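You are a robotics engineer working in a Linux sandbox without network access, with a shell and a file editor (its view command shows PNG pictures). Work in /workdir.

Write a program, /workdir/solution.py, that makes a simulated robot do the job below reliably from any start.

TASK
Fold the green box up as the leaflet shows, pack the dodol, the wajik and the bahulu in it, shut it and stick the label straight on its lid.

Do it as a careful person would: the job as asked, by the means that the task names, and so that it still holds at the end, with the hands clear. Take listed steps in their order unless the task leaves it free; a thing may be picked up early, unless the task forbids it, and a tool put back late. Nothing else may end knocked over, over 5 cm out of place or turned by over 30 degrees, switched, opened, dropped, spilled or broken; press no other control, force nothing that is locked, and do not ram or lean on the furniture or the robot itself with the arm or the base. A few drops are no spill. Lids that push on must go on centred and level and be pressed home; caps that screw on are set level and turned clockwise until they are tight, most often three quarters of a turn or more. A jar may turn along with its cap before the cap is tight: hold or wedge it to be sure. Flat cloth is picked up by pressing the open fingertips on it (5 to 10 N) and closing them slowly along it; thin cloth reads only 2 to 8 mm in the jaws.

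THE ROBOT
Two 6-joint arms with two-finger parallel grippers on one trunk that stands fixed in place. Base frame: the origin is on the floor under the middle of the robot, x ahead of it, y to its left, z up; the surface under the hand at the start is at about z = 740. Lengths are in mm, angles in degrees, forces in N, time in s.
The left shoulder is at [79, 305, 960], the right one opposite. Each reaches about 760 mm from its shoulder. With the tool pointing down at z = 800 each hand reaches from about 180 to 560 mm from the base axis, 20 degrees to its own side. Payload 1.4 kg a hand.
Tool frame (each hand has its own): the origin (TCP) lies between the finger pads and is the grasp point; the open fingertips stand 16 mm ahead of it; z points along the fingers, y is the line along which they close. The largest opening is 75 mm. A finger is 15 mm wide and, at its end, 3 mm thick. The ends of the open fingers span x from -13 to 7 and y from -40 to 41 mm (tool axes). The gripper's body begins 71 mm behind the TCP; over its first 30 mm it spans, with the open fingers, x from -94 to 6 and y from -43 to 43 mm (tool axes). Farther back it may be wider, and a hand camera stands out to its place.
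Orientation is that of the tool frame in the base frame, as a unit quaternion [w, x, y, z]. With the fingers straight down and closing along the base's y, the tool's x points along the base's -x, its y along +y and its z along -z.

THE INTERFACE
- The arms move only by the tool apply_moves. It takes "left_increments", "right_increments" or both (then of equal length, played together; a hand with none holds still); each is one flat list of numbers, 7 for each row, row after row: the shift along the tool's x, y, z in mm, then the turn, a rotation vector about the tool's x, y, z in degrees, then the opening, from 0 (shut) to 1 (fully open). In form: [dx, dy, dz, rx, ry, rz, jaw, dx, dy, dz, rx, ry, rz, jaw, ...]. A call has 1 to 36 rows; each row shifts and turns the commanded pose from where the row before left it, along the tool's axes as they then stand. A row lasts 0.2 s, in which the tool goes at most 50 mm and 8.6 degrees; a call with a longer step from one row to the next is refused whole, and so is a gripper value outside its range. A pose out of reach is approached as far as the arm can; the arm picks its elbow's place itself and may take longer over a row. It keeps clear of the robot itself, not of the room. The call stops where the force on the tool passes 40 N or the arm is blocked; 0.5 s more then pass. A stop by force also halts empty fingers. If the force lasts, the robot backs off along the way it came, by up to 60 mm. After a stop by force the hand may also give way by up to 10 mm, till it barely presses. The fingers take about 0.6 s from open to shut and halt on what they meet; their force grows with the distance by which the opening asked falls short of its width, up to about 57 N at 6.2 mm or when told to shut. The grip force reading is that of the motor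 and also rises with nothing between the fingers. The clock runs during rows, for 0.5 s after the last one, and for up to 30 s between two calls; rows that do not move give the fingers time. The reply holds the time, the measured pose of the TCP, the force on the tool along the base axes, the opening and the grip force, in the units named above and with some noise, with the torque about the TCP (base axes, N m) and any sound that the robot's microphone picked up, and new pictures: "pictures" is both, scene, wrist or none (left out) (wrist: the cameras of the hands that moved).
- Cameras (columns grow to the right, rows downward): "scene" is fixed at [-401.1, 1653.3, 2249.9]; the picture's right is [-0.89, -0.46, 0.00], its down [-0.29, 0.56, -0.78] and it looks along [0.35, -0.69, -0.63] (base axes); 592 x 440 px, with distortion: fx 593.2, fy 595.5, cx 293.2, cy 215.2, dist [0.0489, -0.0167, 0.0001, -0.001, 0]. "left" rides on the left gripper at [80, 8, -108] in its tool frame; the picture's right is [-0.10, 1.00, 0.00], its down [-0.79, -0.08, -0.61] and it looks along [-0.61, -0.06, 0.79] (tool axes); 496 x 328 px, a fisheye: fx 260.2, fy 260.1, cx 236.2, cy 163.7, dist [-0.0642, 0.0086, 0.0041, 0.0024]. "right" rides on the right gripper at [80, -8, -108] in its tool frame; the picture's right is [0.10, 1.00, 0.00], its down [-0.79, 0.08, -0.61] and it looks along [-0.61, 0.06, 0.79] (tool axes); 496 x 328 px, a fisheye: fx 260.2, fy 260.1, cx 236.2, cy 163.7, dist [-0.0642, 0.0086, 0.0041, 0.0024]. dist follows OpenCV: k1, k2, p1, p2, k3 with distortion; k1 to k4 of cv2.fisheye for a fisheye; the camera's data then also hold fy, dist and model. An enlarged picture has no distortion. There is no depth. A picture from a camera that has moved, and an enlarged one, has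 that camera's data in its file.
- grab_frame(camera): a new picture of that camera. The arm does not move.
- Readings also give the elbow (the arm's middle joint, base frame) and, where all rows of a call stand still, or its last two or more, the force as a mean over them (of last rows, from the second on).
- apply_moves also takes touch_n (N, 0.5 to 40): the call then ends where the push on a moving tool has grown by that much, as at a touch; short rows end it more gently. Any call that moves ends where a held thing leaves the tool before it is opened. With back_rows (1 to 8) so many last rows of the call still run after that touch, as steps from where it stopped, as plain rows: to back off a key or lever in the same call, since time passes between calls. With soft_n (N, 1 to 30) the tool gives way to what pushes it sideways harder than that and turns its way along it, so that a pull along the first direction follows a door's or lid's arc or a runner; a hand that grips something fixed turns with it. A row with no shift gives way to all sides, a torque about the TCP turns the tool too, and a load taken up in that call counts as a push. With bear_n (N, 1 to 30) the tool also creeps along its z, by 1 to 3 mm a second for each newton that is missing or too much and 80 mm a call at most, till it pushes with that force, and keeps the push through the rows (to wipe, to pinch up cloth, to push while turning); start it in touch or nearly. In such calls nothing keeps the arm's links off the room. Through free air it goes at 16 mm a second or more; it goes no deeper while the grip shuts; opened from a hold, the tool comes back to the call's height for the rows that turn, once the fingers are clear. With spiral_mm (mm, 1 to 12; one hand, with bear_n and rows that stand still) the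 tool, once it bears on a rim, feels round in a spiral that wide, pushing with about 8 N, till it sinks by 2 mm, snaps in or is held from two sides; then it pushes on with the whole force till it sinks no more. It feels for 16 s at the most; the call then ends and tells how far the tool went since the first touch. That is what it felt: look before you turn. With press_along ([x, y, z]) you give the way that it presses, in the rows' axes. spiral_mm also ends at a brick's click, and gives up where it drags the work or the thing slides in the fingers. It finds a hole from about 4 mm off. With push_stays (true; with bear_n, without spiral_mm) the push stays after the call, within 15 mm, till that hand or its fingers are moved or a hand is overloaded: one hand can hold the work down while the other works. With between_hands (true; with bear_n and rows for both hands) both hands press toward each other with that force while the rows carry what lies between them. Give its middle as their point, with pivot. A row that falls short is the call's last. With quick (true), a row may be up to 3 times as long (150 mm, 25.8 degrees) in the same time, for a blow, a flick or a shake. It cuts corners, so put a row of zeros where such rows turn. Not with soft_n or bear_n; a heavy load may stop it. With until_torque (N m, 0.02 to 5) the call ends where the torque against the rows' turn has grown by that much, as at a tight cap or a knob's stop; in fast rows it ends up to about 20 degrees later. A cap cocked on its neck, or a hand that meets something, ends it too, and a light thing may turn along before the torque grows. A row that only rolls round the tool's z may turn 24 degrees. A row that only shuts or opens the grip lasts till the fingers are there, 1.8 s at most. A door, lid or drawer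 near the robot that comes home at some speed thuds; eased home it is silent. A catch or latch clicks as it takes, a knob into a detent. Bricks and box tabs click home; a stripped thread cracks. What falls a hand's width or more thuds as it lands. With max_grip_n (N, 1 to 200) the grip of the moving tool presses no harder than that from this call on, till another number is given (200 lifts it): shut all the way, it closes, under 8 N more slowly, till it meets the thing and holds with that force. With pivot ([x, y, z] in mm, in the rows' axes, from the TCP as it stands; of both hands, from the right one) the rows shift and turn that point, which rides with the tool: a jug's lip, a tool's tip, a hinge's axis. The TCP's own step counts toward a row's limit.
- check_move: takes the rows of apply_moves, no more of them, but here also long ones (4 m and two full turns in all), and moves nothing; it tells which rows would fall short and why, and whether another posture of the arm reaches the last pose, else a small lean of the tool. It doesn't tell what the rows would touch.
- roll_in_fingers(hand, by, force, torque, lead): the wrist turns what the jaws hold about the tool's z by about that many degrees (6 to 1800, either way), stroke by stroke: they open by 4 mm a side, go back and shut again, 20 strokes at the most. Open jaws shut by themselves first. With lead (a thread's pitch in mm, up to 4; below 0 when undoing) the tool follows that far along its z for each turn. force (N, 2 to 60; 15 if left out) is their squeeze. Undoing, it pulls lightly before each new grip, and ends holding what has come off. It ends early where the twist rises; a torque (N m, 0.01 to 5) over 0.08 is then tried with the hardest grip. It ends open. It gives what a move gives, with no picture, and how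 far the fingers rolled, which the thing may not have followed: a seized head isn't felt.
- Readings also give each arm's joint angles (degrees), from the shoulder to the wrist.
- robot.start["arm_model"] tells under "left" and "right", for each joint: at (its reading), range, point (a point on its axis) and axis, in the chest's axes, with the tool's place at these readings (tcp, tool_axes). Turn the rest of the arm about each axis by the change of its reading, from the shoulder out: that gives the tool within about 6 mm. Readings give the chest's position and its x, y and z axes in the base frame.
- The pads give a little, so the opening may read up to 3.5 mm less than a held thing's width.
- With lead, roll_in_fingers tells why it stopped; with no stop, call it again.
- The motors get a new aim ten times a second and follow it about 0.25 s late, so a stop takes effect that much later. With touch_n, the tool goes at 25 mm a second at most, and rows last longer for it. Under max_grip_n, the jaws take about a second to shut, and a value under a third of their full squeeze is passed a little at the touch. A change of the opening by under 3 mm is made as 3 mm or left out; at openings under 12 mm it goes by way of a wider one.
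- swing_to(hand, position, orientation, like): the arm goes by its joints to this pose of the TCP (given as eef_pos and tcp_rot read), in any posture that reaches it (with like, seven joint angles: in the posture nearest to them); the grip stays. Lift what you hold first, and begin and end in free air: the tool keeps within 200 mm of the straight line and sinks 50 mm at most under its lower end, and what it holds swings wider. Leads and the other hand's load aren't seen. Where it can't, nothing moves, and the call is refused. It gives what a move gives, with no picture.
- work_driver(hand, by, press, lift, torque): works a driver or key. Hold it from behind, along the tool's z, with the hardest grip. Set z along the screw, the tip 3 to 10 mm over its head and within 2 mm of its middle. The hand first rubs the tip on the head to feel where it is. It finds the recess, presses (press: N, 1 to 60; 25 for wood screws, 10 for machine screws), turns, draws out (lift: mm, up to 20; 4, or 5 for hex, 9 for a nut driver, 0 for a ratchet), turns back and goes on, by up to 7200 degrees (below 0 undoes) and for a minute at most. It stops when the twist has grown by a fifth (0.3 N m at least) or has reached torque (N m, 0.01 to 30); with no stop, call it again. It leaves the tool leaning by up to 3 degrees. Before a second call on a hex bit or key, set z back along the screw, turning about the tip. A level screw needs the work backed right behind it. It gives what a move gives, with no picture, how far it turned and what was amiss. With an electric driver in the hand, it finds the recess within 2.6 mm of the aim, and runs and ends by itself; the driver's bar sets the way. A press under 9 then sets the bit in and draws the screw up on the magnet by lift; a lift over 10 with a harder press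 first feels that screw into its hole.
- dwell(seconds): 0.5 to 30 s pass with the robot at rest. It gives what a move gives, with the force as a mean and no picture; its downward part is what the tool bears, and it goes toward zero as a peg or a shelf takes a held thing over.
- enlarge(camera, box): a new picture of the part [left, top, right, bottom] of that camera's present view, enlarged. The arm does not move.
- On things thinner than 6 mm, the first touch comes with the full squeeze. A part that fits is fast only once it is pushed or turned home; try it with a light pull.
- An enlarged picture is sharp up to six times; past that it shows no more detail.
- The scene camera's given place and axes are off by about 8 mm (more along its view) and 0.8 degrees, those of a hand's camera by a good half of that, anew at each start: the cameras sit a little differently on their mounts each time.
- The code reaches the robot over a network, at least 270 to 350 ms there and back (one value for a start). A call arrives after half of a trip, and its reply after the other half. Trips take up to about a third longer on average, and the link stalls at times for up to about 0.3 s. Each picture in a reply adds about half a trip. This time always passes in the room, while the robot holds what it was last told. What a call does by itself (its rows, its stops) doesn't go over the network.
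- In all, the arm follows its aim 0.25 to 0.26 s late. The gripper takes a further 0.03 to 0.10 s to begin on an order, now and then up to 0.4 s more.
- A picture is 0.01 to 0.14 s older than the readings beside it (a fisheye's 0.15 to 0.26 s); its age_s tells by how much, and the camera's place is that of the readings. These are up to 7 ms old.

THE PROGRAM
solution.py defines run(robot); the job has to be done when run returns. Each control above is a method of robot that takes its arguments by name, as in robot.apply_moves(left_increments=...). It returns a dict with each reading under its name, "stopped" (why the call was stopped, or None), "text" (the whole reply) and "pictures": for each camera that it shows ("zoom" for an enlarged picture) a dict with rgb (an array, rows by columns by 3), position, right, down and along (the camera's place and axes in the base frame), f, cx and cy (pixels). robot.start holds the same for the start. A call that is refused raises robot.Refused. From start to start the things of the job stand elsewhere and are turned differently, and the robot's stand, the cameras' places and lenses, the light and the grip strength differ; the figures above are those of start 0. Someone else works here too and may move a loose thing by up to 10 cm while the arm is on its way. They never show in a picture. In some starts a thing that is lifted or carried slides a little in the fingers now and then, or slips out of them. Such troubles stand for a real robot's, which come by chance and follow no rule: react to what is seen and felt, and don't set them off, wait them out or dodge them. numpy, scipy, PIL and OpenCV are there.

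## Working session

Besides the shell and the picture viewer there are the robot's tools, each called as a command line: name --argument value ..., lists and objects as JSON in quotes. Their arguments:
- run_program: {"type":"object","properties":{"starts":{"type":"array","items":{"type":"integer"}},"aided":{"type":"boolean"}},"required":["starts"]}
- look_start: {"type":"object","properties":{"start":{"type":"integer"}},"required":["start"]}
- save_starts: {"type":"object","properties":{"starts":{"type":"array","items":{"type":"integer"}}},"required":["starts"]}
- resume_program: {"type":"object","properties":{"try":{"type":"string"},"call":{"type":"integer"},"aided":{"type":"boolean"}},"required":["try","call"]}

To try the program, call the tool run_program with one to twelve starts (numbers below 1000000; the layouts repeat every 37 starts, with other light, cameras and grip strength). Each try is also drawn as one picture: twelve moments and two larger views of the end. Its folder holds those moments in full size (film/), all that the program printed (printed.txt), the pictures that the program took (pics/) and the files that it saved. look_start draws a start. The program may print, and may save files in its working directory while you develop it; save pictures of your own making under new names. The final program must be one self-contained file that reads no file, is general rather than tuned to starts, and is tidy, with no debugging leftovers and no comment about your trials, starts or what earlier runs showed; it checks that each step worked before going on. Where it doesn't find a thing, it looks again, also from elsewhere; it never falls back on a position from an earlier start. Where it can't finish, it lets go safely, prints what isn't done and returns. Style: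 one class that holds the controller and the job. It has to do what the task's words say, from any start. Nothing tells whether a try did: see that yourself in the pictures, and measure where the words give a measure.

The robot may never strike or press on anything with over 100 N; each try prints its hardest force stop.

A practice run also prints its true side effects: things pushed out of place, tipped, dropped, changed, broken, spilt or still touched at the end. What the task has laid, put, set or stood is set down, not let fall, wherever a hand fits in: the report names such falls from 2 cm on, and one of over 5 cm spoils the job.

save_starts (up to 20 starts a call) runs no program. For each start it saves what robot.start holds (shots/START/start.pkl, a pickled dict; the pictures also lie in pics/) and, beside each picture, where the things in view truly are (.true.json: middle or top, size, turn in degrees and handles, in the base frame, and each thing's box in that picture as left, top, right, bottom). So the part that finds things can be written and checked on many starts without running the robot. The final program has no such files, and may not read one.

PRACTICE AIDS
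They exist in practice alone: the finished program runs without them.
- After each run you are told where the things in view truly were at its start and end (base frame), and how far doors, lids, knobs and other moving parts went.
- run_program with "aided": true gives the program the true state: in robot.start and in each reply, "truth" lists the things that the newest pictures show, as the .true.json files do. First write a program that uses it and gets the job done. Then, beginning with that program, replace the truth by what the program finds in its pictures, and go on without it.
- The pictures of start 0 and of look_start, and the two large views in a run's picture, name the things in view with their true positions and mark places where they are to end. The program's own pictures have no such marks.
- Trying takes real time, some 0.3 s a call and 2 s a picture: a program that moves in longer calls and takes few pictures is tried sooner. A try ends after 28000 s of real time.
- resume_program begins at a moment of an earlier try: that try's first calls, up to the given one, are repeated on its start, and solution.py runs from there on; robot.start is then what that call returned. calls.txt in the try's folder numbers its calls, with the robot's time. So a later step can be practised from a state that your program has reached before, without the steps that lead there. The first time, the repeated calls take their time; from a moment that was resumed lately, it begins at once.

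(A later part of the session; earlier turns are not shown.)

View /workdir/v/a.png

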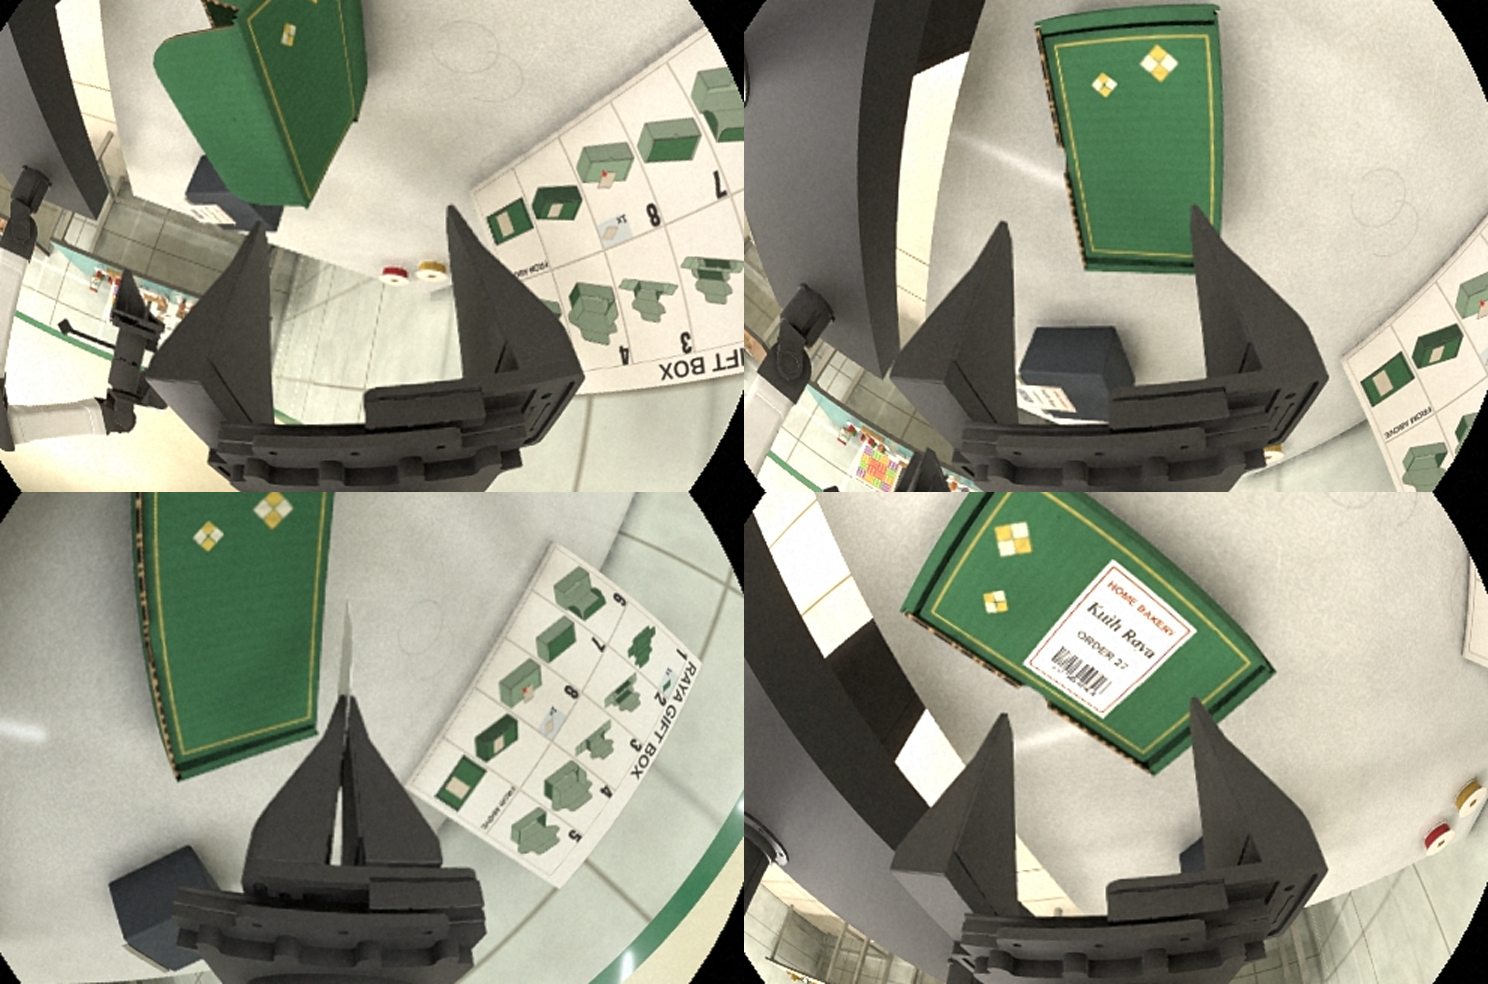

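```bash
cd /workdir; sed -e 's/T\[.back.\]<40/T["lid"]<12/' an25.py > an27.py; python3 an27.py 040_start17 040_start6 040_start10 2>&1 | tail -3
PYTHONPATH=. python3 - <<'E'
from ed import edit
edit('20_vision.py', ("""        on_green = (beyond > 0.17 * light[:, 10:] + 3) & (np.minimum(green[:, 7:-3], green[:, 8:-2]) > 0.15 * light[:, 7:-3])
""", """        on_green = beyond > 0.17 * light[:, 10:] + 3
        if angles["lid"] > 12:
            shade = np.minimum(shade, abs(light[:, :-10] - light[:, 10:]) / (light[:, :-10] + light[:, 10:] + 10) * 2)
        else:
            on_green &= np.minimum(green[:, 7:-3], green[:, 8:-2]) > 0.15 * light[:, 7:-3]
"""))
E
sed -i 's/if angles\["lid"\] > 12:/if angles.get("lid", self.angles["lid"]) > 12:/' src/20_vision.py; python3 an27.py 040_start17 040_start6 040_start10 2>&1 | tail -3
```

```text
start17 623 NONE; start17 646 [-12.  -7.] 0.76 ; start17 648 [-2. -8.] 0.71 ; start17 667 [ 6. -1.] 0.75 ; 
 10 [[1.37, 2.97, 5.71, 8.43, 11.42], [0.72, 0.8, 0.89, 0.91, 0.94], [0.16, 0.54, 0.67, 0.78, 0.82]]
start17 623 NONE; start17 667 [ 6. -1.] 0.75 ; 
 10 [[1.24, 2.02, 3.04, 4.3, 5.27], [0.72, 0.84, 0.89, 0.92, 0.94], [0.14, 0.36, 0.69, 0.75, 0.86]]
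```

```bash
cd /workdir; cat > an26.py <<'E'
from vw import *
p,V=load('runs/040_start17'); ims=[]
for v in V:
    if v['n'] in (623,667):
        view=setup(p,v); T=true_angles(p,v)
        for h in HANDS:
            for n,a in ((' outer',90),(' top',80),(' inner',100),(' front ear',90),(' back ear',90)): p.angles[h+n]=a; p.unsure.pop(h+n)
        G=[{k:x for k,x in g.items() if k in p.unsure} for g in v['guesses']]; print(v['n'],G,{k:(round(p.angles[k]),round(T[k])) for k in p.unsure})
        p.looks=[SimpleNamespace(hand=h) for h in HANDS for _ in range(6)]; p.remember=lambda *a:None
        B=v['truth']['green box']; TP=p.offset@planar(*B['centre'][:2],B['yaw'])
        o=p.fit_box; fits=[]
        def fb(*a):
            f=o(*a); d=inv(TP)@p.eye(view)@inv(f.eye); fits.append(f); print('  ',d[:3,3].round(),'%.2f %.0f'%(f.share,f.score),f.stray,{k[:7]:round(x) for k,x in f.angles.items()}); return f
        p.fit_box=fb; f=p.look(v['h'],view,G); f=f or max(fits,key=lambda f:f.score); ims.append(draw(p,view,f.eye,f.angles,1.5))
        print('true'); f=fb(view,inv(TP)@p.eye(view),{k:T[k] for k in p.unsure},(3,1,.5,2),(4,3,2,2)); ims.append(draw(p,view,f.eye,f.angles,1.5)); del p.fit_box
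save('a',ims,2)
E
python3 an26.py
```

```text
623 [{'lid': np.float64(90.0)}, {'lid': np.float64(18.207801657300866)}, {'lid': 15, 'tuck': np.float64(80.0217282038196)}, {'lid': 30, 'tuck': np.float64(80.0217282038196)}, {'lid': 46, 'tuck': np.float64(80.0217282038196)}, {'lid': 66, 'tuck': 106.8}, {'lid': 78, 'tuck': 98.4}] {'front': (91, 91), 'back': (90, 91), 'lid': (90, 15), 'tuck': (63, 86), 'left wing': (83, 87), 'right wing': (87, 89)}
   [ 1. 49. -0.] 0.05 -356 384 {'front': 91, 'back': 90, 'lid': 90, 'tuck': 63, 'left wi': 83, 'right w': 87}
   [ 0. 50. -1.] 0.20 -227 263 {'front': 91, 'back': 90, 'lid': 20, 'tuck': 66, 'left wi': 83, 'right w': 87}
   [ 1. 50. -0.] 0.27 -281 360 {'front': 91, 'back': 90, 'lid': 15, 'tuck': 84, 'left wi': 83, 'right w': 87}
   [ 1. 52. -1.] 0.21 -283 339 {'front': 91, 'back': 89, 'lid': 27, 'tuck': 87, 'left wi': 83, 'right w': 87}
   [ 2. 44.  1.] 0.30 -204 255 {'front': 91, 'back': 92, 'lid': 53, 'tuck': 79, 'left wi': 83, 'right w': 87}
   [ 1. 45.  1.] 0.29 -243 323 {'front': 91, 'back': 91, 'lid': 64, 'tuck': 107, 'left wi': 83, 'right w': 87}
   [ 1. 44.  1.] 0.26 -253 331 {'front': 91, 'back': 91, 'lid': 70, 'tuck': 98, 'left wi': 83, 'right w': 87}
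   [ 1. 30.  1.] 0.26 -272 335 {'front': 91, 'back': 90, 'lid': 91, 'tuck': 63, 'left wi': 83, 'right w': 87}
   [-3. 54. -0.] 0.08 -274 297 {'front': 91, 'back': 90, 'lid': 18, 'tuck': 64, 'left wi': 83, 'right w': 87}
   [10. 61. -0.] 0.26 -328 424 {'front': 91, 'back': 90, 'lid': 21, 'tuck': 85, 'left wi': 83, 'right w': 87}
   [ 8. 64. -0.] 0.20 -343 420 {'front': 91, 'back': 89, 'lid': 25, 'tuck': 83, 'left wi': 83, 'right w': 87}
   [ 0. 42.  0.] 0.31 -198 249 {'front': 91, 'back': 90, 'lid': 53, 'tuck': 81, 'left wi': 83, 'right w': 87}
   [ 1. 43.  0.] 0.28 -244 323 {'front': 91, 'back': 90, 'lid': 66, 'tuck': 107, 'left wi': 83, 'right w': 87}
   [ 1. 40.  0.] 0.28 -255 337 {'front': 91, 'back': 90, 'lid': 75, 'tuck': 98, 'left wi': 83, 'right w': 87}
   [151. -74.  -2.] 0.35 -163 169 {'front': 95, 'back': 93, 'lid': 92, 'tuck': 63, 'left wi': 83, 'right w': 87}
   [148. -37.   2.] 0.27 -171 127 {'front': 91, 'back': 91, 'lid': 84, 'tuck': 63, 'left wi': 83, 'right w': 87}
   [145. -54.   1.] 0.15 -259 137 {'front': 91, 'back': 89, 'lid': 95, 'tuck': 65, 'left wi': 83, 'right w': 87}
   [123. -70.   3.] 0.17 -268 135 {'front': 90, 'back': 90, 'lid': 92, 'tuck': 63, 'left wi': 83, 'right w': 87}
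   [134. -55.   1.] 0.08 -314 147 {'front': 91, 'back': 90, 'lid': 26, 'tuck': 63, 'left wi': 83, 'right w': 87}
   [135. -37.   2.] 0.16 -250 139 {'front': 91, 'back': 89, 'lid': 15, 'tuck': 63, 'left wi': 84, 'right w': 87}
   [105. -59.  -2.] 0.09 -309 189 {'front': 91, 'back': 90, 'lid': 18, 'tuck': 63, 'left wi': 83, 'right w': 87}
   [60. -5.  0.] 0.14 -170 96 {'front': 91, 'back': 90, 'lid': 16, 'tuck': 65, 'left wi': 84, 'right w': 87}
   [152. -74.  -1.] 0.32 -175 167 {'front': 95, 'back': 105, 'lid': 91, 'tuck': 63, 'left wi': 83, 'right w': 87}
   [152. -74.  -1.] 0.30 -194 171 {'front': 95, 'back': 93, 'lid': 90, 'tuck': 63, 'left wi': 83, 'right w': 87}
   [152. -74.  -1.] 0.39 -137 171 {'front': 95, 'back': 93, 'lid': 92, 'tuck': 63, 'left wi': -39, 'right w': 87}
true
   [ 0. -1.  0.] 0.96 126 0 {'front': 91, 'back': 92, 'lid': 14, 'tuck': 87, 'left wi': 87, 'right w': 89}
667 [{'lid': np.float64(90.0)}, {'lid': np.float64(38.652197001016596)}, {'lid': 15, 'tuck': np.float64(85.03452442070609)}, {'lid': 30, 'tuck': np.float64(85.03452442070609)}, {'lid': 46, 'tuck': np.float64(85.03452442070609)}, {'lid': 66, 'tuck': 106.8}, {'lid': 78, 'tuck': 98.4}] {'front': (90, 89), 'back': (91, 91), 'lid': (90, 91), 'tuck': (90, 88), 'left wing': (88, 89), 'right wing': (87, 89)}
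   [6. 1. 1.] 0.63 72 3 {'front': 90, 'back': 93, 'lid': 85, 'tuck': 90, 'left wi': 88, 'right w': 87}
   [-3.  8. -1.] 0.13 -181 94 {'front': 90, 'back': 91, 'lid': 36, 'tuck': 90, 'left wi': 88, 'right w': 87}
   [-2.  6. -0.] 0.40 -86 118 {'front': 89, 'back': 90, 'lid': 12, 'tuck': 89, 'left wi': 88, 'right w': 87}
   [-3.  5. -0.] 0.12 -225 153 {'front': 89, 'back': 91, 'lid': 32, 'tuck': 85, 'left wi': 88, 'right w': 87}
   [0. 5. 0.] 0.27 -118 87 {'front': 90, 'back': 91, 'lid': 51, 'tuck': 85, 'left wi': 88, 'right w': 87}
   [5. 7. 0.] 0.35 -23 7 {'front': 90, 'back': 92, 'lid': 75, 'tuck': 107, 'left wi': 88, 'right w': 87}
   [6. 2. 1.] 0.58 56 2 {'front': 90, 'back': 93, 'lid': 84, 'tuck': 98, 'left wi': 88, 'right w': 87}
   [ 6. -1.  1.] 0.71 116 3 {'front': 89, 'back': 91, 'lid': 89, 'tuck': 90, 'left wi': 88, 'right w': 87}
   [-3. -2.  0.] 0.49 -71 143 {'front': 90, 'back': 91, 'lid': 41, 'tuck': 90, 'left wi': 88, 'right w': 87}
   [-2. -1.  0.] 0.49 -66 122 {'front': 89, 'back': 90, 'lid': 5, 'tuck': 87, 'left wi': 88, 'right w': 87}
   [-9. 21. -0.] 0.18 -153 98 {'front': 90, 'back': 90, 'lid': 27, 'tuck': 87, 'left wi': 88, 'right w': 87}
   [-3. -2.  0.] 0.40 -104 143 {'front': 90, 'back': 92, 'lid': 46, 'tuck': 85, 'left wi': 88, 'right w': 87}
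   [ 6. -1.  0.] 0.75 125 3 {'front': 89, 'back': 92, 'lid': 88, 'tuck': 107, 'left wi': 88, 'right w': 87}
   [ 6. -1.  1.] 0.72 116 3 {'front': 89, 'back': 91, 'lid': 89, 'tuck': 98, 'left wi': 88, 'right w': 87}
   [-3. -2.  0.] 0.56 32 4 {'front': 89, 'back': 91, 'lid': 70, 'tuck': 107, 'left wi': 88, 'right w': 87}
   [10. -2.  0.] 0.33 -64 56 {'front': 90, 'back': 92, 'lid': 61, 'tuck': 107, 'left wi': 88, 'right w': 87}
   [ 6. -9.  0.] 0.51 2 38 {'front': 90, 'back': 92, 'lid': 81, 'tuck': 107, 'left wi': 88, 'right w': 87}
   [6. 3. 0.] 0.56 42 3 {'front': 90, 'back': 92, 'lid': 83, 'tuck': 107, 'left wi': 88, 'right w': 87}
true
   [-3. -2.  1.] 0.90 186 0 {'front': 89, 'back': 91, 'lid': 90, 'tuck': 88, 'left wi': 89, 'right w': 89}
```

View /workdir/v/a.png

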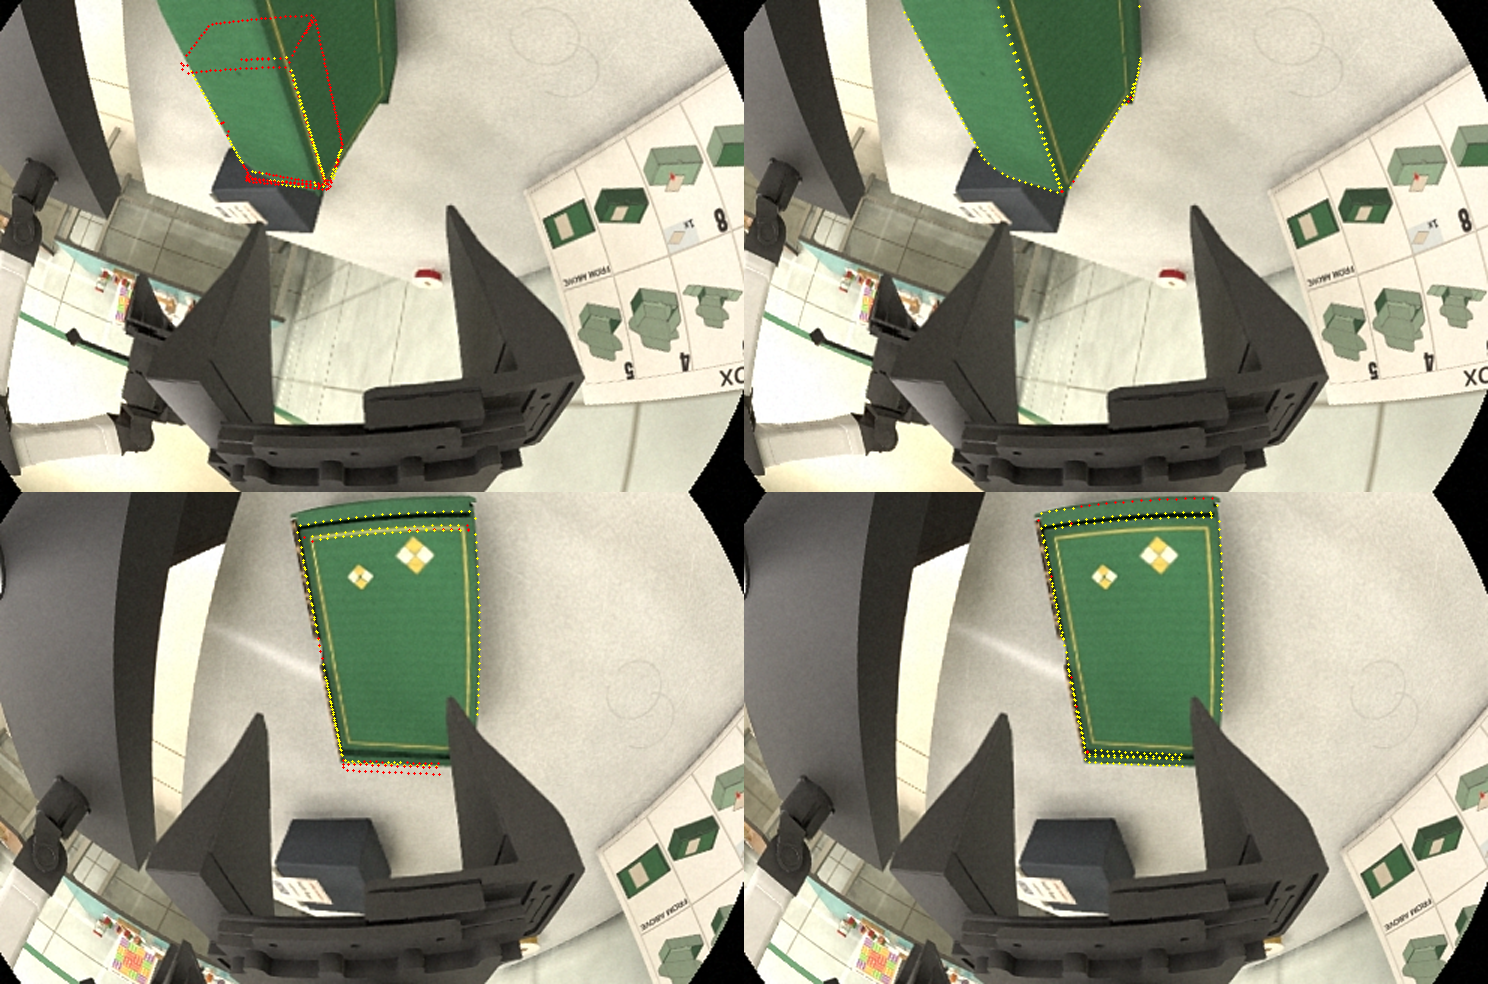

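```bash
cd /workdir; PYTHONPATH=. python3 - <<'E'
from ed import edit
edit('20_vision.py', ("""shift(aside) @ fit.eye, fit.guess, (3, 1, 0.5, 2), fine[1:]) for aside in (7 * X, -7 * X, 6 * Y, -6 * Y)]""",
"""shift(aside) @ fit.eye, fit.angles, (3, 1, 0.5, 2), fine[1:]) for aside in (8 * X, -8 * X, 6 * Y, -6 * Y)]"""),
("eye=eye, guess=guess, angles=angles", "eye=eye, angles=angles"))
E
python3 an27.py 040_start17 040_start6 040_start10 2>&1 | tail -3; timeout 500 python3 an25.py 040_start17 040_start4 | tail -3 | cut -c1-900; grep -n "make room\|thing " runs/040_start{6,10,17,4,18}/out.txt | cut -c6-130 | grep -v "label\|feeder" | awk -F: '$2>100' | head -60
```

```text
start17 623 NONE; start17 646 [-8. -7.] 0.87 ; start17 648 [-1. -8.] 0.68 ; 
 10 [[1.5, 2.65, 4.11, 7.93, 9.34], [0.72, 0.85, 0.89, 0.91, 0.93], [0.15, 0.59, 0.71, 0.82, 1.15]]
start17 292 [-1. -2.] 0.71 {'left back': (76, 90)}; start17 370 [ 0. -0.] 0.72 {'right out': (45, 89)}; start17 373 [-2. -1.] 0.57 {'right fro': (70, 84)}; start17 494 NONE; start17 605 [ 2. 12.] 0.73 ; start17 607 [-0. 13.] 0.66 {'tuck': (61, 76)}; start17 623 NONE; start17 646 [-8. -7.] 0.87 ; start17 648 [-1. -8.] 0.68 ; start4 171 [-0. -1.] 0.79 {'left fron': (-1, 73)}; start4 173 [-1. -1.] 0.79 {'left fron': (-1, 73)}; start4 192 [-2. -2.] 0.65 {'right out': (18, 0)}; start4 202 [-1. -0.] 0.63 {'right out': (19, 0)}; start4 241 [-0.  1.] 0.71 {'left back': (75, 92)}; start4 310 [-2.  1.] 0.63 {'right fro': (70, 84), 'right out': (46, 90)}; start4 388 NONE; 
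 130 [[1.13, 2.05, 2.8, 3.74, 4.24], [0.66, 0.73, 0.79, 0.86, 0.9], [0.11, 0.16, 0.39, 0.76, 0.93]]
040_start6/out.txt:108:   STOPPED stopped in row 17 (left hand): the held thing left the tool; the commanded pose is now the 
040_start6/out.txt:154:   STOPPED stopped in row 13 (left hand): the held thing left the tool; the commanded pose is now the 
040_start6/out.txt:181:   STOPPED stopped in row 1 (left hand): the held thing left the tool; the commanded pose is now the m
040_start6/out.txt:222:   STOPPED stopped in row 9 (left hand): the held thing left the tool; the commanded pose is now the m
040_start6/out.txt:243:   STOPPED stopped in row 22 (right hand): the held thing left the tool; the commanded pose is now the
040_start6/out.txt:260:   STOPPED stopped in row 8 (right hand): the held thing left the tool; the commanded pose is now the 
040_start6/out.txt:282:   STOPPED stopped in row 11 (right hand): the held thing left the tool; the commanded pose is now the
040_start6/out.txt:321:   thing wajik far 320 at [485.8 256.2] 128 off [-0.2  7. ] 0.2
040_start6/out.txt:322:   thing bahulu far 276 at [370.2 325.9] 40 off [-1.8  3.6] -1.3
040_start6/out.txt:323:   thing dodol far 0 at [393.4  21.6] 94 off [1.1 0.1] -0.3
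040_start6/out.txt:341:   thing bahulu far 201 at [367.7 332.3] 41 off [-4.2 -2.9] -0.8
040_start6/out.txt:342:   thing dodol far 0 at [392.1  21. ] 94 off [ 0.5 -2.1] -0.3
040_start6/out.txt:343:   thing wajik far 0 at [398.2 -49.3] 94 off [ 2.9 -2.1] -0.3
040_start6/out.txt:346:=== make room by left t=1279.3 cost -25 along [ 0.   5.3 -8.5] box [398.1 -13.7 -85.2] 
040_start6/out.txt:370:   thing wajik far 0 at [406.5 -86.7] 97 off [11.  -4.5] -0.9
040_start6/out.txt:371:   thing dodol far 0 at [398.6  29.2] 89 off [6.6 0.2] -5.1
040_start6/out.txt:372:   thing bahulu far 0 at [408.  -22.5] 96 off [ 1.3 -0.8] 0.5
040_start10/out.txt:115:   STOPPED stopped in row 17 (right hand): the held thing left the tool; the commanded pose is now th
040_start10/out.txt:186:   STOPPED stopped in row 13 (left hand): the held thing left the tool; the commanded pose is now the
040_start10/out.txt:196:   STOPPED stopped in row 10 (left hand): the held thing left the tool; the commanded pose is now the
040_start10/out.txt:213:   STOPPED stopped in row 1 (left hand): the held thing left the tool; the commanded pose is now the 
040_start10/out.txt:214:   STOPPED stopped in row 4 (left hand): the arm was blocked (hand on something outside); the command
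040_start10/out.txt:217:   STOPPED stopped in row 1 (left hand): the arm was blocked (hand on something outside); the command
040_start10/out.txt:218:   STOPPED stopped in row 4 (left hand): the arm was blocked (hand on something outside); the command
040_start10/out.txt:221:   STOPPED stopped in row 3 (left hand): the arm was blocked (hand on something outside); the command
040_start10/out.txt:223:   STOPPED stopped in row 5 (left hand): the arm was blocked (hand on something outside); the command
040_start10/out.txt:224:   STOPPED stopped in row 4 (left hand): the arm was blocked (hand on something outside); the command
040_start10/out.txt:226:   STOPPED stopped in row 5 (left hand): the arm was blocked (hand on something outside); the command
040_start10/out.txt:227:   STOPPED stopped in row 4 (left hand): the arm was blocked (hand on something outside); the command
040_start10/out.txt:233:   STOPPED stopped in row 3 (left hand): the arm was blocked (hand on something outside); the command
040_start10/out.txt:235:   STOPPED stopped in row 5 (left hand): the arm was blocked (hand on something outside); the command
040_start10/out.txt:236:   STOPPED stopped in row 4 (left hand): the arm was blocked (hand on something outside); the command
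040_start10/out.txt:238:   STOPPED stopped in row 5 (left hand): the arm was blocked (hand on something outside); the command
040_start10/out.txt:247:   STOPPED stopped in row 1 (left hand): the arm was blocked (hand on something outside); the command
040_start10/out.txt:248:   STOPPED stopped in row 4 (left hand): the arm was blocked (hand on something outside); the command
040_start10/out.txt:250:   STOPPED stopped in row 5 (left hand): the arm was blocked (hand on something outside); the command
040_start10/out.txt:251:   STOPPED stopped in row 4 (left hand): the arm was blocked (hand on something outside); the command
040_start10/out.txt:254:   STOPPED stopped in row 3 (left hand): the arm was blocked (hand on something outside); the command
040_start10/out.txt:257:   STOPPED stopped in row 3 (left hand): the arm was blocked (hand on something outside); the command
040_start10/out.txt:259:   STOPPED stopped in row 5 (left hand): the arm was blocked (hand on something outside); the command
040_start10/out.txt:260:   STOPPED stopped in row 4 (left hand): the arm was blocked (hand on something outside); the command
040_start10/out.txt:262:   STOPPED stopped in row 5 (left hand): the arm was blocked (hand on something outside); the command
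040_start10/out.txt:263:   STOPPED stopped in row 4 (left hand): the arm was blocked (hand on something outside); the command
040_start10/out.txt:266:   STOPPED stopped in row 3 (left hand): the arm was blocked (hand on something outside); the command
040_start10/out.txt:268:   STOPPED stopped in row 5 (left hand): the arm was blocked (hand on something outside); the command
040_start10/out.txt:271:   STOPPED stopped in row 1 (left hand): the arm was blocked (hand on something outside); the command
040_start10/out.txt:272:   STOPPED stopped in row 4 (left hand): the arm was blocked (hand on something outside); the command
040_start10/out.txt:275:   STOPPED stopped in row 3 (left hand): the arm was blocked (hand on something outside); the command
040_start10/out.txt:277:   STOPPED stopped in row 5 (left hand): the arm was blocked (hand on something outside); the command
040_start10/out.txt:278:   STOPPED stopped in row 4 (left hand): the arm was blocked (hand on something outside); the command
040_start10/out.txt:280:   STOPPED stopped in row 5 (left hand): the arm was blocked (hand on something outside); the command
040_start10/out.txt:281:   STOPPED stopped in row 4 (left hand): the arm was blocked (hand on something outside); the command
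040_start10/out.txt:294:   STOPPED stopped in row 1 (left hand): the held thing left the tool; the commanded pose is now the 
040_start10/out.txt:343:   STOPPED stopped in row 3 (left hand): the held thing left the tool; the commanded pose is now the 
040_start10/out.txt:352:   STOPPED stopped in row 12 (left hand): the held thing left the tool; the commanded pose is now the
040_start10/out.txt:377:   STOPPED stopped in row 15 (right hand): the held thing left the tool; the commanded pose is now th
040_start10/out.txt:428:   STOPPED stopped in row 12 (right hand): the held thing left the tool; the commanded pose is now th
040_start10/out.txt:456:   thing bahulu far 319 at [199.6 295.8] 18 off [ 1.  -6.3] -1.2
040_start10/out.txt:457:   thing wajik far 296 at [292.8 331.7] 10 off [0.3 1.8] -0.7
040_start10/out.txt:458:   thing dodol far 0 at [442.8 155.5] 61 off [4.  1.3] -0.4
```

```bash
cd /workdir; PYTHONPATH=. python3 - <<'E'
from ed import edit
edit('20_vision.py', ("""            fits = [self.fit_box(view, shift(aside) @ fit.eye, fit.angles, (3, 1, 0.5, 2), fine[1:]) for aside in (8 * X, -8 * X, 6 * Y, -6 * Y)]
""",
"""            fits = [self.fit_box(view, shift(aside) @ fit.eye, shape, (3, 1, 0.5, 2), fine[1:])
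                    for aside in (8 * X, -8 * X, 6 * Y, -6 * Y) for shape in [fit.angles, fit.guess][:1 + (fit.angles["lid"] > 12)]]
"""),
("eye=eye, angles=angles", "eye=eye, guess=guess, angles=angles"))
E
python3 an27.py 040_start17 2>&1 | tail -3; grep -c "=== make room" runs/040_*/out.txt | grep -v ":0"; grep -n "=== make room\|  thing [dwb]" runs/040_start{10,17}/out.txt | cut -c6-130 | awk -F: '$2>100' | tail -32
```

```text
start17 623 NONE; start17 646 [-8. -7.] 0.87 ; start17 648 [-1. -8.] 0.68 ; 
 10 [[1.34, 2.66, 3.85, 7.93, 9.34], [0.74, 0.86, 0.89, 0.92, 0.94], [0.18, 0.5, 0.63, 0.65, 0.72]]
runs/040_start10/out.txt:1
runs/040_start17/out.txt:1
runs/040_start25/out.txt:1
runs/040_start26/out.txt:3
runs/040_start6/out.txt:1
040_start10/out.txt:456:   thing bahulu far 319 at [199.6 295.8] 18 off [ 1.  -6.3] -1.2
040_start10/out.txt:457:   thing wajik far 296 at [292.8 331.7] 10 off [0.3 1.8] -0.7
040_start10/out.txt:458:   thing dodol far 0 at [442.8 155.5] 61 off [4.  1.3] -0.4
040_start10/out.txt:475:   thing bahulu far 319 at [199.6 295.8] 18 off [ 1.  -6.3] -1.2
040_start10/out.txt:476:   thing dodol far 0 at [442.  149.9] 61 off [-1.4 -0.7] -0.5
040_start10/out.txt:477:   thing wajik far 0 at [413.1  84.7] 60 off [-3.4 -0.7] -0.9
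040_start10/out.txt:480:=== make room by left t=1803.5 cost -18 along [ 0.   5.3 -8.5] box [ 429.9  120.7 -118.3] 
040_start10/out.txt:526:   thing dodol far 0 at [452.6 170.7] 59 off [1.7 1.1] -1.0
040_start10/out.txt:527:   thing wajik far 0 at [404.6  62.8] 64 off [-3.5  0.6] -0.5
040_start10/out.txt:528:   thing bahulu far 0 at [429.5 113.2] 61 off [1.8 0.8] -0.8
040_start17/out.txt:323:   thing wajik far 379 at [383.6 538.7] 114 off [-5.1  0. ] -1.2
040_start17/out.txt:324:   thing bahulu far 267 at [299.9 281.9] 92 off [-0.3  1.5] 0.1
040_start17/out.txt:325:   thing dodol far 0 at [481.4  64.5] 64 off [-1.7 -2.3] -0.7
040_start17/out.txt:342:   thing bahulu far 267 at [299.9 281.9] 92 off [-0.3  1.5] 0.1
040_start17/out.txt:343:   thing dodol far 0 at [476.7  67.3] 64 off [-1.7 -0.4] -0.3
040_start17/out.txt:344:   thing wajik far 0 at [442.1   3. ] 66 off [ 3.5 -0.4] -0.2
040_start17/out.txt:347:=== make room by right t=1448.9 cost -25 along [ 0.   5.3 -8.5] box [ 457.7   39.6 -116.4] 
040_start17/out.txt:382:   thing dodol far 0 at [486.9  84.6] 63 off [-1.8  0.3] 2.5
040_start17/out.txt:383:   thing wajik far 0 at [427.6 -11.9] 71 off [ 4.  -7.3] 3.2
040_start17/out.txt:384:   thing bahulu far 0 at [454.5  42.2] 64 off [-0.1  0.5] 1.0
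```

```bash
cd /workdir; awk '/TRAY DONE/{f=1} f' runs/040_start26/out.txt | cut -c1-190 | head -90 | grep -v "  look"; tail -25 runs/040_start26/out.txt | cut -c1-150
```

```text
TRAY DONE
steps 32 dodol
   ANCHOR left False [0.2 0.1 0.1 0.5 0.1 0.3] 3.2000000000000455
[465] near t=1433.2 | l tip[-326.1  190.3   13.2] err[-0.9  1.5  5.2] F[ 3.9 -3.6  2.3] w0.0 g38 B471,93,741,-115,0 bw=88.8 fw=89.1 rbe=89.5 rfe=89.5 riw=98.9 rlw=-1.0 row=89.6 rwt=80.3 tf=8
[468] push t=1438.0 | l tip[-302.8  118.4   14.3] err[-0.8  3.   6.3] F[-1.1  0.8 -0.5] w0.0 g37 B471,93,741,-115,0 bw=88.8 fw=89.1 rbe=89.5 rfe=89.5 riw=98.9 rlw=-1.0 row=89.6 rwt=80.3 tf=8
[469] leave t=1439.7 | l tip[-302.7  113.9   54.3] err[-0.7 -1.5 -3.7] F[-0.7  1.7 -1.6] w0.0 g38 B471,93,741,-115,0 bw=88.8 fw=89.1 rbe=89.5 rfe=89.5 riw=98.9 rlw=-1.0 row=89.6 rwt=80.3 tf=
steps 33 dodol
[474] near t=1451.1 | l tip[-275.7   82.    31.6] err[ 0.2 -2.8 -1.4] F[ 1.3 -0.9  0.2] w75.0 g0 B471,93,741,-115,0 bw=88.8 fw=89.1 rbe=89.5 rfe=89.5 riw=98.9 rlw=-1.0 row=89.6 rwt=80.3 tf=8
[477] down t=1454.8 | l tip[-275.5   85.2    9.8] err[0.5 0.4 0.9] F[ 0.1 -2.2  3.2] w75.0 g0 B471,93,741,-115,0 bw=88.8 fw=89.1 rbe=89.5 rfe=89.5 riw=98.9 rlw=-1.0 row=89.6 rwt=80.3 tf=8.9
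[480] jaw t=1459.7 | l tip[-277.2   90.9   12.7] err[-1.2  6.1  3.8] F[ 1.4 -2.1  3.4] w51.8 g2 B471,93,741,-115,0 bw=88.8 fw=89.1 rbe=89.5 rfe=89.5 riw=98.9 rlw=-1.0 row=89.6 rwt=80.3 tf=8.
SNAG the dodol is not in the fingers
steps 34 dodol
[494] near t=1489.8 | l tip[-273.2   85.2   35. ] err[-0.7 -0.9  1.3] F[ 0.6 -0.1  0.9] w75.0 g0 B471,93,741,-115,0 bw=88.8 fw=89.1 rbe=89.5 rfe=89.5 riw=98.9 rlw=-1.0 row=89.6 rwt=80.3 tf=8
[497] down t=1493.5 | l tip[-270.4   86.2   10.4] err[2.1 0.1 0.8] F[-0.4 -1.4  3.2] w75.0 g0 B471,93,741,-115,0 bw=88.8 fw=89.1 rbe=89.5 rfe=89.5 riw=98.9 rlw=-1.0 row=89.6 rwt=80.3 tf=8.9
[500] jaw t=1496.7 | l tip[-273.    85.9    9.8] err[-0.5 -0.2  0.2] F[ 1.6 -2.5  1.1] w63.1 g0 B471,93,741,-115,0 bw=88.8 fw=89.1 rbe=89.5 rfe=89.5 riw=98.9 rlw=-1.0 row=89.6 rwt=80.3 tf=8.
   STOPPED stopped in row 4 (left hand): the held thing left the tool; the commanded pose is now the measured one
SNAG the arm stopped: stopped in row 4 (left hand): the held thing left the tool; the commanded pose is now the measured one
   ANCHOR right False [ 0.1 -0.   0.1 -0.1 -0.1  0.2] 1.2000000000000455
=== put the dodol by left t=1513.8 cost -56 along [-5.1 -0.1 -8.6] box [ 465.4   90.3 -115.2] 
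[512] near t=1522.0 | l tip[-334.9 -280.5   25.5] err[ 5.5 -2.9 -4.7] F[ 0.   0.  -0.3] w45.9 g4 B469,133,741,-122,0 bw=88.9 fw=89.1 lbe=89.5 lfe=89.5 liw=105.8 llw=-1.2 low=89.8 lwt=73.3 rf
[515] down t=1525.6 | l tip[-344.6 -274.8   10.2] err[-4.3  0.8  4. ] F[ 0.5 -1.4  3.8] w45.8 g4 B469,133,741,-122,0 bw=88.9 fw=89.1 lbe=89.5 lfe=89.5 liw=105.8 llw=-1.2 low=89.8 lwt=73.3 rf
[517] jaw t=1528.1 | l tip[-341.5 -277.2    4.1] err[-1.1 -1.6 -2.2] F[ 0.4 -0.3  3.7] w52.6 g0 B469,133,741,-122,0 bw=88.9 fw=89.1 lbe=89.5 lfe=89.5 liw=105.8 llw=-1.2 low=89.8 lwt=73.3 rfe
[518] up t=1530.4 | l tip[-340.7 -310.3   97.1] err[-0.3  1.2 -1.2] F[-1.6  0.6 -1.2] w52.8 g0 B469,133,741,-122,0 fw=89.1 lbe=89.5 lfe=89.5 liw=105.8 llw=-1.2 low=89.8 lwt=73.3
steps 35 dodol
[533] near t=1554.6 | l tip[-267.  -294.1   26.1] err[ 2.2 -1.2 -4.2] F[0.1 0.1 0.2] w68.8 g0 B469,133,741,-122,0 bw=88.9 fw=89.1 lbe=89.5 lfe=89.5 liw=105.8 llw=-1.2 low=89.8 lwt=73.3 rfe=8
[536] down t=1558.3 | l tip[-267.3 -294.9    4.3] err[ 1.9 -2.  -2. ] F[ 0.3 -0.1  1.8] w68.8 g0 B469,133,741,-122,0 bw=88.9 fw=89.1 lbe=89.5 lfe=89.5 liw=105.8 llw=-1.2 low=89.8 lwt=73.3 rf
[539] jaw t=1563.3 | l tip[-271.3 -292.1    8.2] err[-2.2  0.8  1.9] F[-0.9 -0.6 -1. ] w45.8 g4 B469,133,741,-122,0 bw=88.9 fw=89.1 lbe=89.5 lfe=89.5 liw=105.8 llw=-1.2 low=89.8 lwt=73.3 rfe
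[541] up t=1565.9 | l tip[-268.1 -294.3   59. ] err[ 1.1 -1.3 -2.3] F[ 0.2  0.4 -2. ] w45.8 g4 B469,133,741,-122,0 bw=88.9 fw=89.1 lbe=89.5 lfe=89.5 liw=105.8 llw=-1.2 low=89.8 lwt=73.3 rfe=
=== put the dodol by left t=1565.9 cost -16 along [ 0.   5.2 -8.6] box [ 460.5  131.1 -122.9] 
[545] near t=1576.4 | l tip[-33.6   1.2  29.7] err[ 0.8 -4.2 -3.8] F[-0.  -0.7  0.1] w45.8 g4 B469,133,741,-122,0 bw=88.9 fw=89.1 lbe=89.5 lfe=89.5 liw=105.8 llw=-1.2 low=89.8 lwt=73.3 riw=9
[548] down t=1580.3 | l tip[-34.4   5.7   9.7] err[-0.2 -1.6  0.2] F[-0.7 -2.2  2.2] w45.8 g4 B469,133,741,-122,0 bw=89.0 fw=89.1 lbe=89.5 lfe=89.5 liw=105.8 low=89.8 lwt=73.3 rfe=89.5 riw=9
[550] jaw t=1582.7 | l tip[-33.8   4.4   6.8] err[ 0.4 -3.  -2.7] F[ 1. -2.  2.] w52.8 g0 B469,133,741,-122,0 bw=89.1 fw=89.2 lbe=89.5 lfe=89.5 liw=105.8 low=89.8 lwt=73.3 rfe=89.5 riw=98.9
[551] up t=1585.0 | l tip[-34.2 -29.8 101. ] err[ 0.7 -1.5 -0.7] F[-1.   2.5 -0.9] w52.8 g0 B469,133,741,-122,0 bw=89.1 fw=89.2 lbe=89.5 lfe=89.5 liw=105.8 llw=-1.2 low=89.8 lwt=73.3 tf=8.9
steps 36 dodol
   thing label far 999 at [ 623.8 -287.6] -67 off [5.  2.4] 0.7
   thing feeder far 999 at [ 660.6 -271.9] -67 off [ 4.6 -1. ] 0.7
   thing bahulu far 302 at [408.2 383.9] 69 off [1.9 8.2] 0.2
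   thing wajik far 318 at [534.8 432.8] 1 off [ 3.6 -7. ] -0.0
   thing dodol far 0 at [484.6 161. ] 57 off [2.6 4.4] -0.1
steps 37 wajik
[560] near t=1600.4 | l tip[-294.3 -104.7   30.2] err[-1.1 -1.4 -1. ] F[-0.1 -0.3 -0.6] w67.8 g0 B469,133,741,-122,0 bw=89.1 fw=89.2 lbe=89.5 lfe=89.5 liw=105.8 llw=-1.2 low=89.8 lwt=73.3 tf
[563] down t=1604.0 | l tip[-294.2 -105.     5.8] err[-1.1 -1.7 -1.4] F[-1.1  1.8  0.5] w67.8 g0 B469,133,741,-122,0 bw=89.1 fw=89.2 lbe=89.5 lfe=89.5 liw=105.8 llw=-1.2 low=89.8 lwt=73.3 tf
[566] jaw t=1609.5 | l tip[-293.9 -102.4    8.6] err[-0.8  0.9  1.4] F[ 0.4 -0.3  0.2] w45.6 g7 B469,133,741,-122,0 bw=89.1 fw=89.2 lbe=89.5 lfe=89.5 liw=105.8 llw=-1.2 low=89.8 lwt=73.3 tf=
[568] up t=1612.1 | l tip[-291.9 -104.7   57.3] err[ 1.2 -1.4 -4.9] F[ 0.4  1.  -1.9] w45.6 g6 B469,133,741,-122,0 bw=89.1 fw=89.2 lbe=89.5 lfe=89.5 liw=105.8 llw=-1.2 low=89.8 lwt=73.3 tf=8
=== put the wajik by left t=1612.1 cost -16 along [ 0.   6.7 -7.4] box [ 465.7  131.6 -122.4] 
[572] near t=1623.0 | l tip[35.5 -3.2 28.5] err[-0.  -6.6 -6. ] F[0.3 0.3 0.1] w45.6 g6 B469,133,741,-122,0 bw=89.1 fw=89.2 liw=105.8 rbe=89.5 rfe=89.5 riw=98.9 rlw=-1.0 row=89.6 rwt=80.3
[575] down t=1627.0 | l tip[35.2  4.   9.7] err[-0.3 -1.3 -0.8] F[-0.2 -1.  -0.2] w45.6 g6 B469,133,741,-122,0 bw=89.1 fw=89.2 lfe=89.5 liw=105.8 rbe=89.5 rfe=89.5 riw=98.9 row=89.6 rwt=80.3
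[577] jaw t=1629.5 | l tip[35.2  6.9 11. ] err[-0.4  1.6  0.5] F[-0.7 -0.4  0.5] w52.6 g0 B469,133,741,-122,0 bw=89.1 fw=89.2 lfe=89.5 liw=105.8 rbe=89.5 rfe=89.5 riw=98.9 row=89.6 rwt=80.3
[578] up t=1631.8 | l tip[ 33.9 -30.4 102.6] err[-1.3 -0.1 -0.1] F[ 0.2  1.9 -0.3] w52.6 g0 B469,133,741,-122,0 bw=89.1 fw=89.2 rbe=89.5 rfe=89.5 riw=98.9 rlw=-1.0 row=89.6 rwt=80.3 tf=8.9
steps 38 wajik
   thing label far 999 at [ 623.8 -287.6] -67 off [5.  2.4] 0.7
   thing feeder far 999 at [ 660.6 -271.9] -67 off [ 4.6 -1. ] 0.7
   thing bahulu far 289 at [411. 384.] 69 off [3.  5.7] 0.9
   thing dodol far 0 at [485.2 160.9] 57 off [2.8 3.9] -0.2
   thing wajik far 0 at [447.2 102. ] 58 off [0.6 3.1] 0.2
steps 39 bahulu
=== make room by left t=1638.8 cost -11 along [ 0.   5.3 -8.5] box [ 463.6  131.2 -122.7] 
[585] near t=1648.1 | l tip[ 2.6 -0.1 31.2] err[ 0.3 -1.5 -2.6] F[-0.3 -0.5  1. ] w0.0 g40 B469,133,741,-122,0 bw=89.1 fw=89.2 lfe=89.5 liw=105.8 lwt=73.3 rfe=89.5 riw=98.9 row=89.6 rwt=80.3
[588] down t=1651.8 | l tip[ 3.2 -1.8  9.6] err[ 0.9 -3.2 -2.2] F[ 0.1 -0.3  0.9] w0.0 g40 B469,133,741,-122,0 bw=89.1 fw=89.2 lfe=89.5 liw=105.8 low=89.8 rbe=89.5 rfe=89.5 riw=98.9 row=89.6
[589] spread t=1654.8 | l tip[ 1.2 -1.7  8.7] err[ 0.8 -3.  -3.1] F[0.6 0.2 0.3] w52.9 g0 B469,131,741,-122,0 bw=89.2 fw=89.2 lfe=89.5 liw=105.8 low=89.8 rbe=89.5 rfe=89.5 riw=98.9 row=89.6 
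[590] leave t=1658.1 | l tip[ -0.5 -23.5  90.7] err[-0.7 -1.1 -1.2] F[-0.7  0.2 -0.3] w40.0 g0 B469,131,741,-122,0 bw=89.2 fw=89.2 lfe=89.5 liw=105.8 low=89.8 lwt=73.3 rfe=89.5 riw=98.9 rwt=
   INSPECT True {'left inner': (82, 106)}
steps 40 bahulu
=== make room by left t=1663.5 cost -11 along [ 0.   5.3 -8.5] box [ 465.1  131.2 -122.5] 
[596] near t=1672.3 | l tip[-5.1 -0.2 33.4] err[ 0.8 -1.8 -0.3] F[-0.2  0.3  1.2] w0.0 g40 B469,131,741,-122,0 bw=89.2 fw=89.2 lbe=89.5 lfe=89.5 liw=105.8 low=89.8 lwt=73.3 riw=98.9 rwt=80.3
[599] down t=1676.0 | l tip[-5.7 -0.6 10.4] err[ 0.1 -2.2 -1.2] F[-0.7  0.2  1.5] w0.0 g40 B469,131,741,-122,0 bw=89.2 fw=89.2 lbe=89.5 lfe=89.5 liw=105.8 low=89.8 lwt=73.3 rfe=89.5 riw=98.9
[600] spread t=1678.4 | l tip[ 0.7 -0.8  9.1] err[-0.5 -2.3 -2.6] F[0.4 0.3 0.4] w52.9 g0 B470,132,741,-122,0 bw=89.2 fw=89.3 lbe=89.5 lfe=89.5 liw=105.8 low=89.8 rbe=89.5 rfe=89.5 riw=98.9 
[601] leave t=1681.9 | l tip[ -0.  -23.8  90.8] err[-1.  -1.5 -0.9] F[-0.3  1.7  0.3] w40.0 g0 B470,132,741,-122,0 bw=89.2 fw=89.3 lfe=89.5 liw=105.8 lwt=73.3 rfe=89.5 riw=98.9 row=89.6 rwt=
   INSPECT True {'left inner': (82, 106)}
steps 41 bahulu
=== make room by left t=1687.8 cost -13 along [ 0.   5.3 -8.5] box [ 465.4  131.9 -122.4] 
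[607] near t=1696.9 | l tip[-7.3 -1.5 31.7] err[-0.5 -3.2 -1.3] F[-0.  -0.9  0.5] w0.0 g34 B470,132,741,-122,0 bw=89.2 fw=89.3 lbe=89.5 lfe=89.5 liw=105.8 low=89.8 lwt=73.3 riw=98.9 rwt=80.3
[610] down t=1700.5 | l tip[-6.1 -4.   8.6] err[ 0.8 -5.6 -2.5] F[-0.3 -0.3 -0.2] w0.0 g34 B470,132,741,-122,0 bw=89.2 fw=89.3 lbe=89.5 lfe=89.5 liw=105.8 low=89.8 lwt=73.3 rfe=89.5 riw=98.9
  look left [734] hits 108 0.84 misfit 1 place [360.5  56.5 -60.2]  lt=78(73)~3.0 li=81(106)~3.1 rfe=82(90)~2.5 rbe=81(90)~2.5 0.1s
[735] near t=2001.2 | l tip[  5.5  16.2 159.4] err[-0.7 -1.3 -2.8] F[ 0.  -0.1  0.3] w74.8 g0 B368,55,741,-60,0 bw=91.2 fw=90.0 liw=106.0 llw=90.7 lwt
[738] over t=2006.1 | l tip[  5.5   4.  127.7] err[-0.8  1.6  0.7] F[0.2 0.9 1.1] w64.0 g0 B368,55,741,-60,0 bw=91.2 fw=90.0 liw=106.0 llw=90.7 lwt=73
[741] down t=2011.6 | l tip[ 5.6 -9.2 85. ] err[-0.7  0.3  4.1] F[-1.4 -1.8  6.1] w32.2 g3 B364,53,741,-60,0 bw=91.2 fw=90.0 liw=106.0 llw=90.7 lwt=73
[743] home t=2016.1 | l tip[ 12.1 -21.2  88.3] err[ 5.7 39.7 19.6] F[-2.2  4.2 11.9] w75.0 g0 B357,44,741,-58,0 bw=91.2 fw=90.0 liw=106.0 llw=90.7 lwt
[745] leave t=2019.1 | l tip[  5.2 -55.5 138.5] err[-1.2  5.4 -0.2] F[ 0.   0.1 -0.9] w75.0 g0 B328,33,741,-58,0 bw=91.2 fw=90.0 liw=106.0 llw=90.7 lw
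[747] away t=2021.9 | l tip[  5.3  17.1 203.6] err[-1.  -0.4 -1.6] F[-2.3 -1.7 -1. ] w75.0 g0 B328,33,741,-58,0 bw=91.2 lbe=89.5 llw=90.7 lwt=73.1 l=2
  look left [749] NONE 4.2s
  look left [751] hits 208 0.61 misfit 1 place [320.3  31.8 -58.3] NEW lid=25(24)~1.3 tuck=83(87)~2.1 lt=78(73)~3.0 li=81(106)~3.1 rfe=82(90)~2.5 rbe=
   INSPECT True {'left inner': (81, 106)}
steps 52 shut
=== shut the lid by left t=2027.9 cost -27 along [ 0.  -2.4 -9.7] box [320.3  31.8 -58.3] 
  look left [753] hits 163 0.77 misfit 2 place [320.7  31.5 -58.3]  lt=79(73)~2.4 li=81(106)~2.5 rfe=82(90)~2.5 rbe=81(90)~2.5 0.1s
[754] near t=2035.7 | l tip[-24.1   5.7 149.7] err[-0.5  0.3 -0.4] F[0.6 0.1 0.6] w75.0 g0 B328,33,741,-58,0 bw=91.2 fw=90.0 lbe=89.5 liw=106.0 llw=90
[755] over t=2038.5 | l tip[-24.8   1.1 123.5] err[-1.1  0.1 -0.5] F[-0.3 -1.2  1.4] w64.0 g0 B329,34,741,-58,0 bw=90.9 fw=90.0 lbe=89.5 liw=106.0 llw
[758] down t=2044.0 | l tip[-25.4 -11.7  79.2] err[-1.5 -2.7  0.5] F[-2.1  0.1  3.3] w31.2 g3 B328,33,741,-58,0 bw=91.2 fw=90.0 lbe=89.5 lfe=89.5 liw=
[760] home t=2048.6 | l tip[-22.9 -50.1  72. ] err[ 1.3 11.6  6. ] F[0.1 3.  7.8] w75.0 g0 B316,26,741,-56,0 bw=91.2 fw=90.0 lbe=89.5 lfe=89.5 liw=106
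[762] press t=2050.9 | l tip[-23.9 -50.6  65.8] err[ 0.3 11.1 -0.1] F[ 0.3  2.2 22.7] w75.0 g0 B316,26,741,-56,0 bw=91.2 fw=91.2 lbe=89.5 lfe=89.5 liw
[765] leave t=2068.7 | l tip[-24.4 -58.9 136.6] err[-0.4  2.7  0.7] F[ 0.6  0.6 -0.5] w75.0 g0 B313,25,741,-55,0 bw=91.2 fw=91.1 lfe=89.5 liw=106.0 ll
[767] away t=2071.5 | l tip[-23.6   6.3 192.7] err[-0.1  0.9 -0.3] F[-2.8 -1.  -0.8] w75.0 g0 B313,25,741,-55,0 bw=91.2 lbe=89.5 liw=106.0 llw=88.9 lo
  look left [769] hits 182 0.78 misfit 0 place [306.   25.3 -55.2] NEW lid=51(54)~1.8 lt=79(73)~3.0 li=81(106)~3.1 rfe=82(90)~2.5 rbe=81(90)~2.5 0.8s
   INSPECT True {'left inner': (81, 106)}
SHUT FAILED Snag('shut')
END Snag('shut')
[769] end t=2071.5 B313,25,741,-55,0 bw=91.2 lbe=89.5 liw=106.0 llw=88.9 low=89.8 lwt=73.1 l=53.9 rlw=88.3 rwt=79.3 tf=69.0
```

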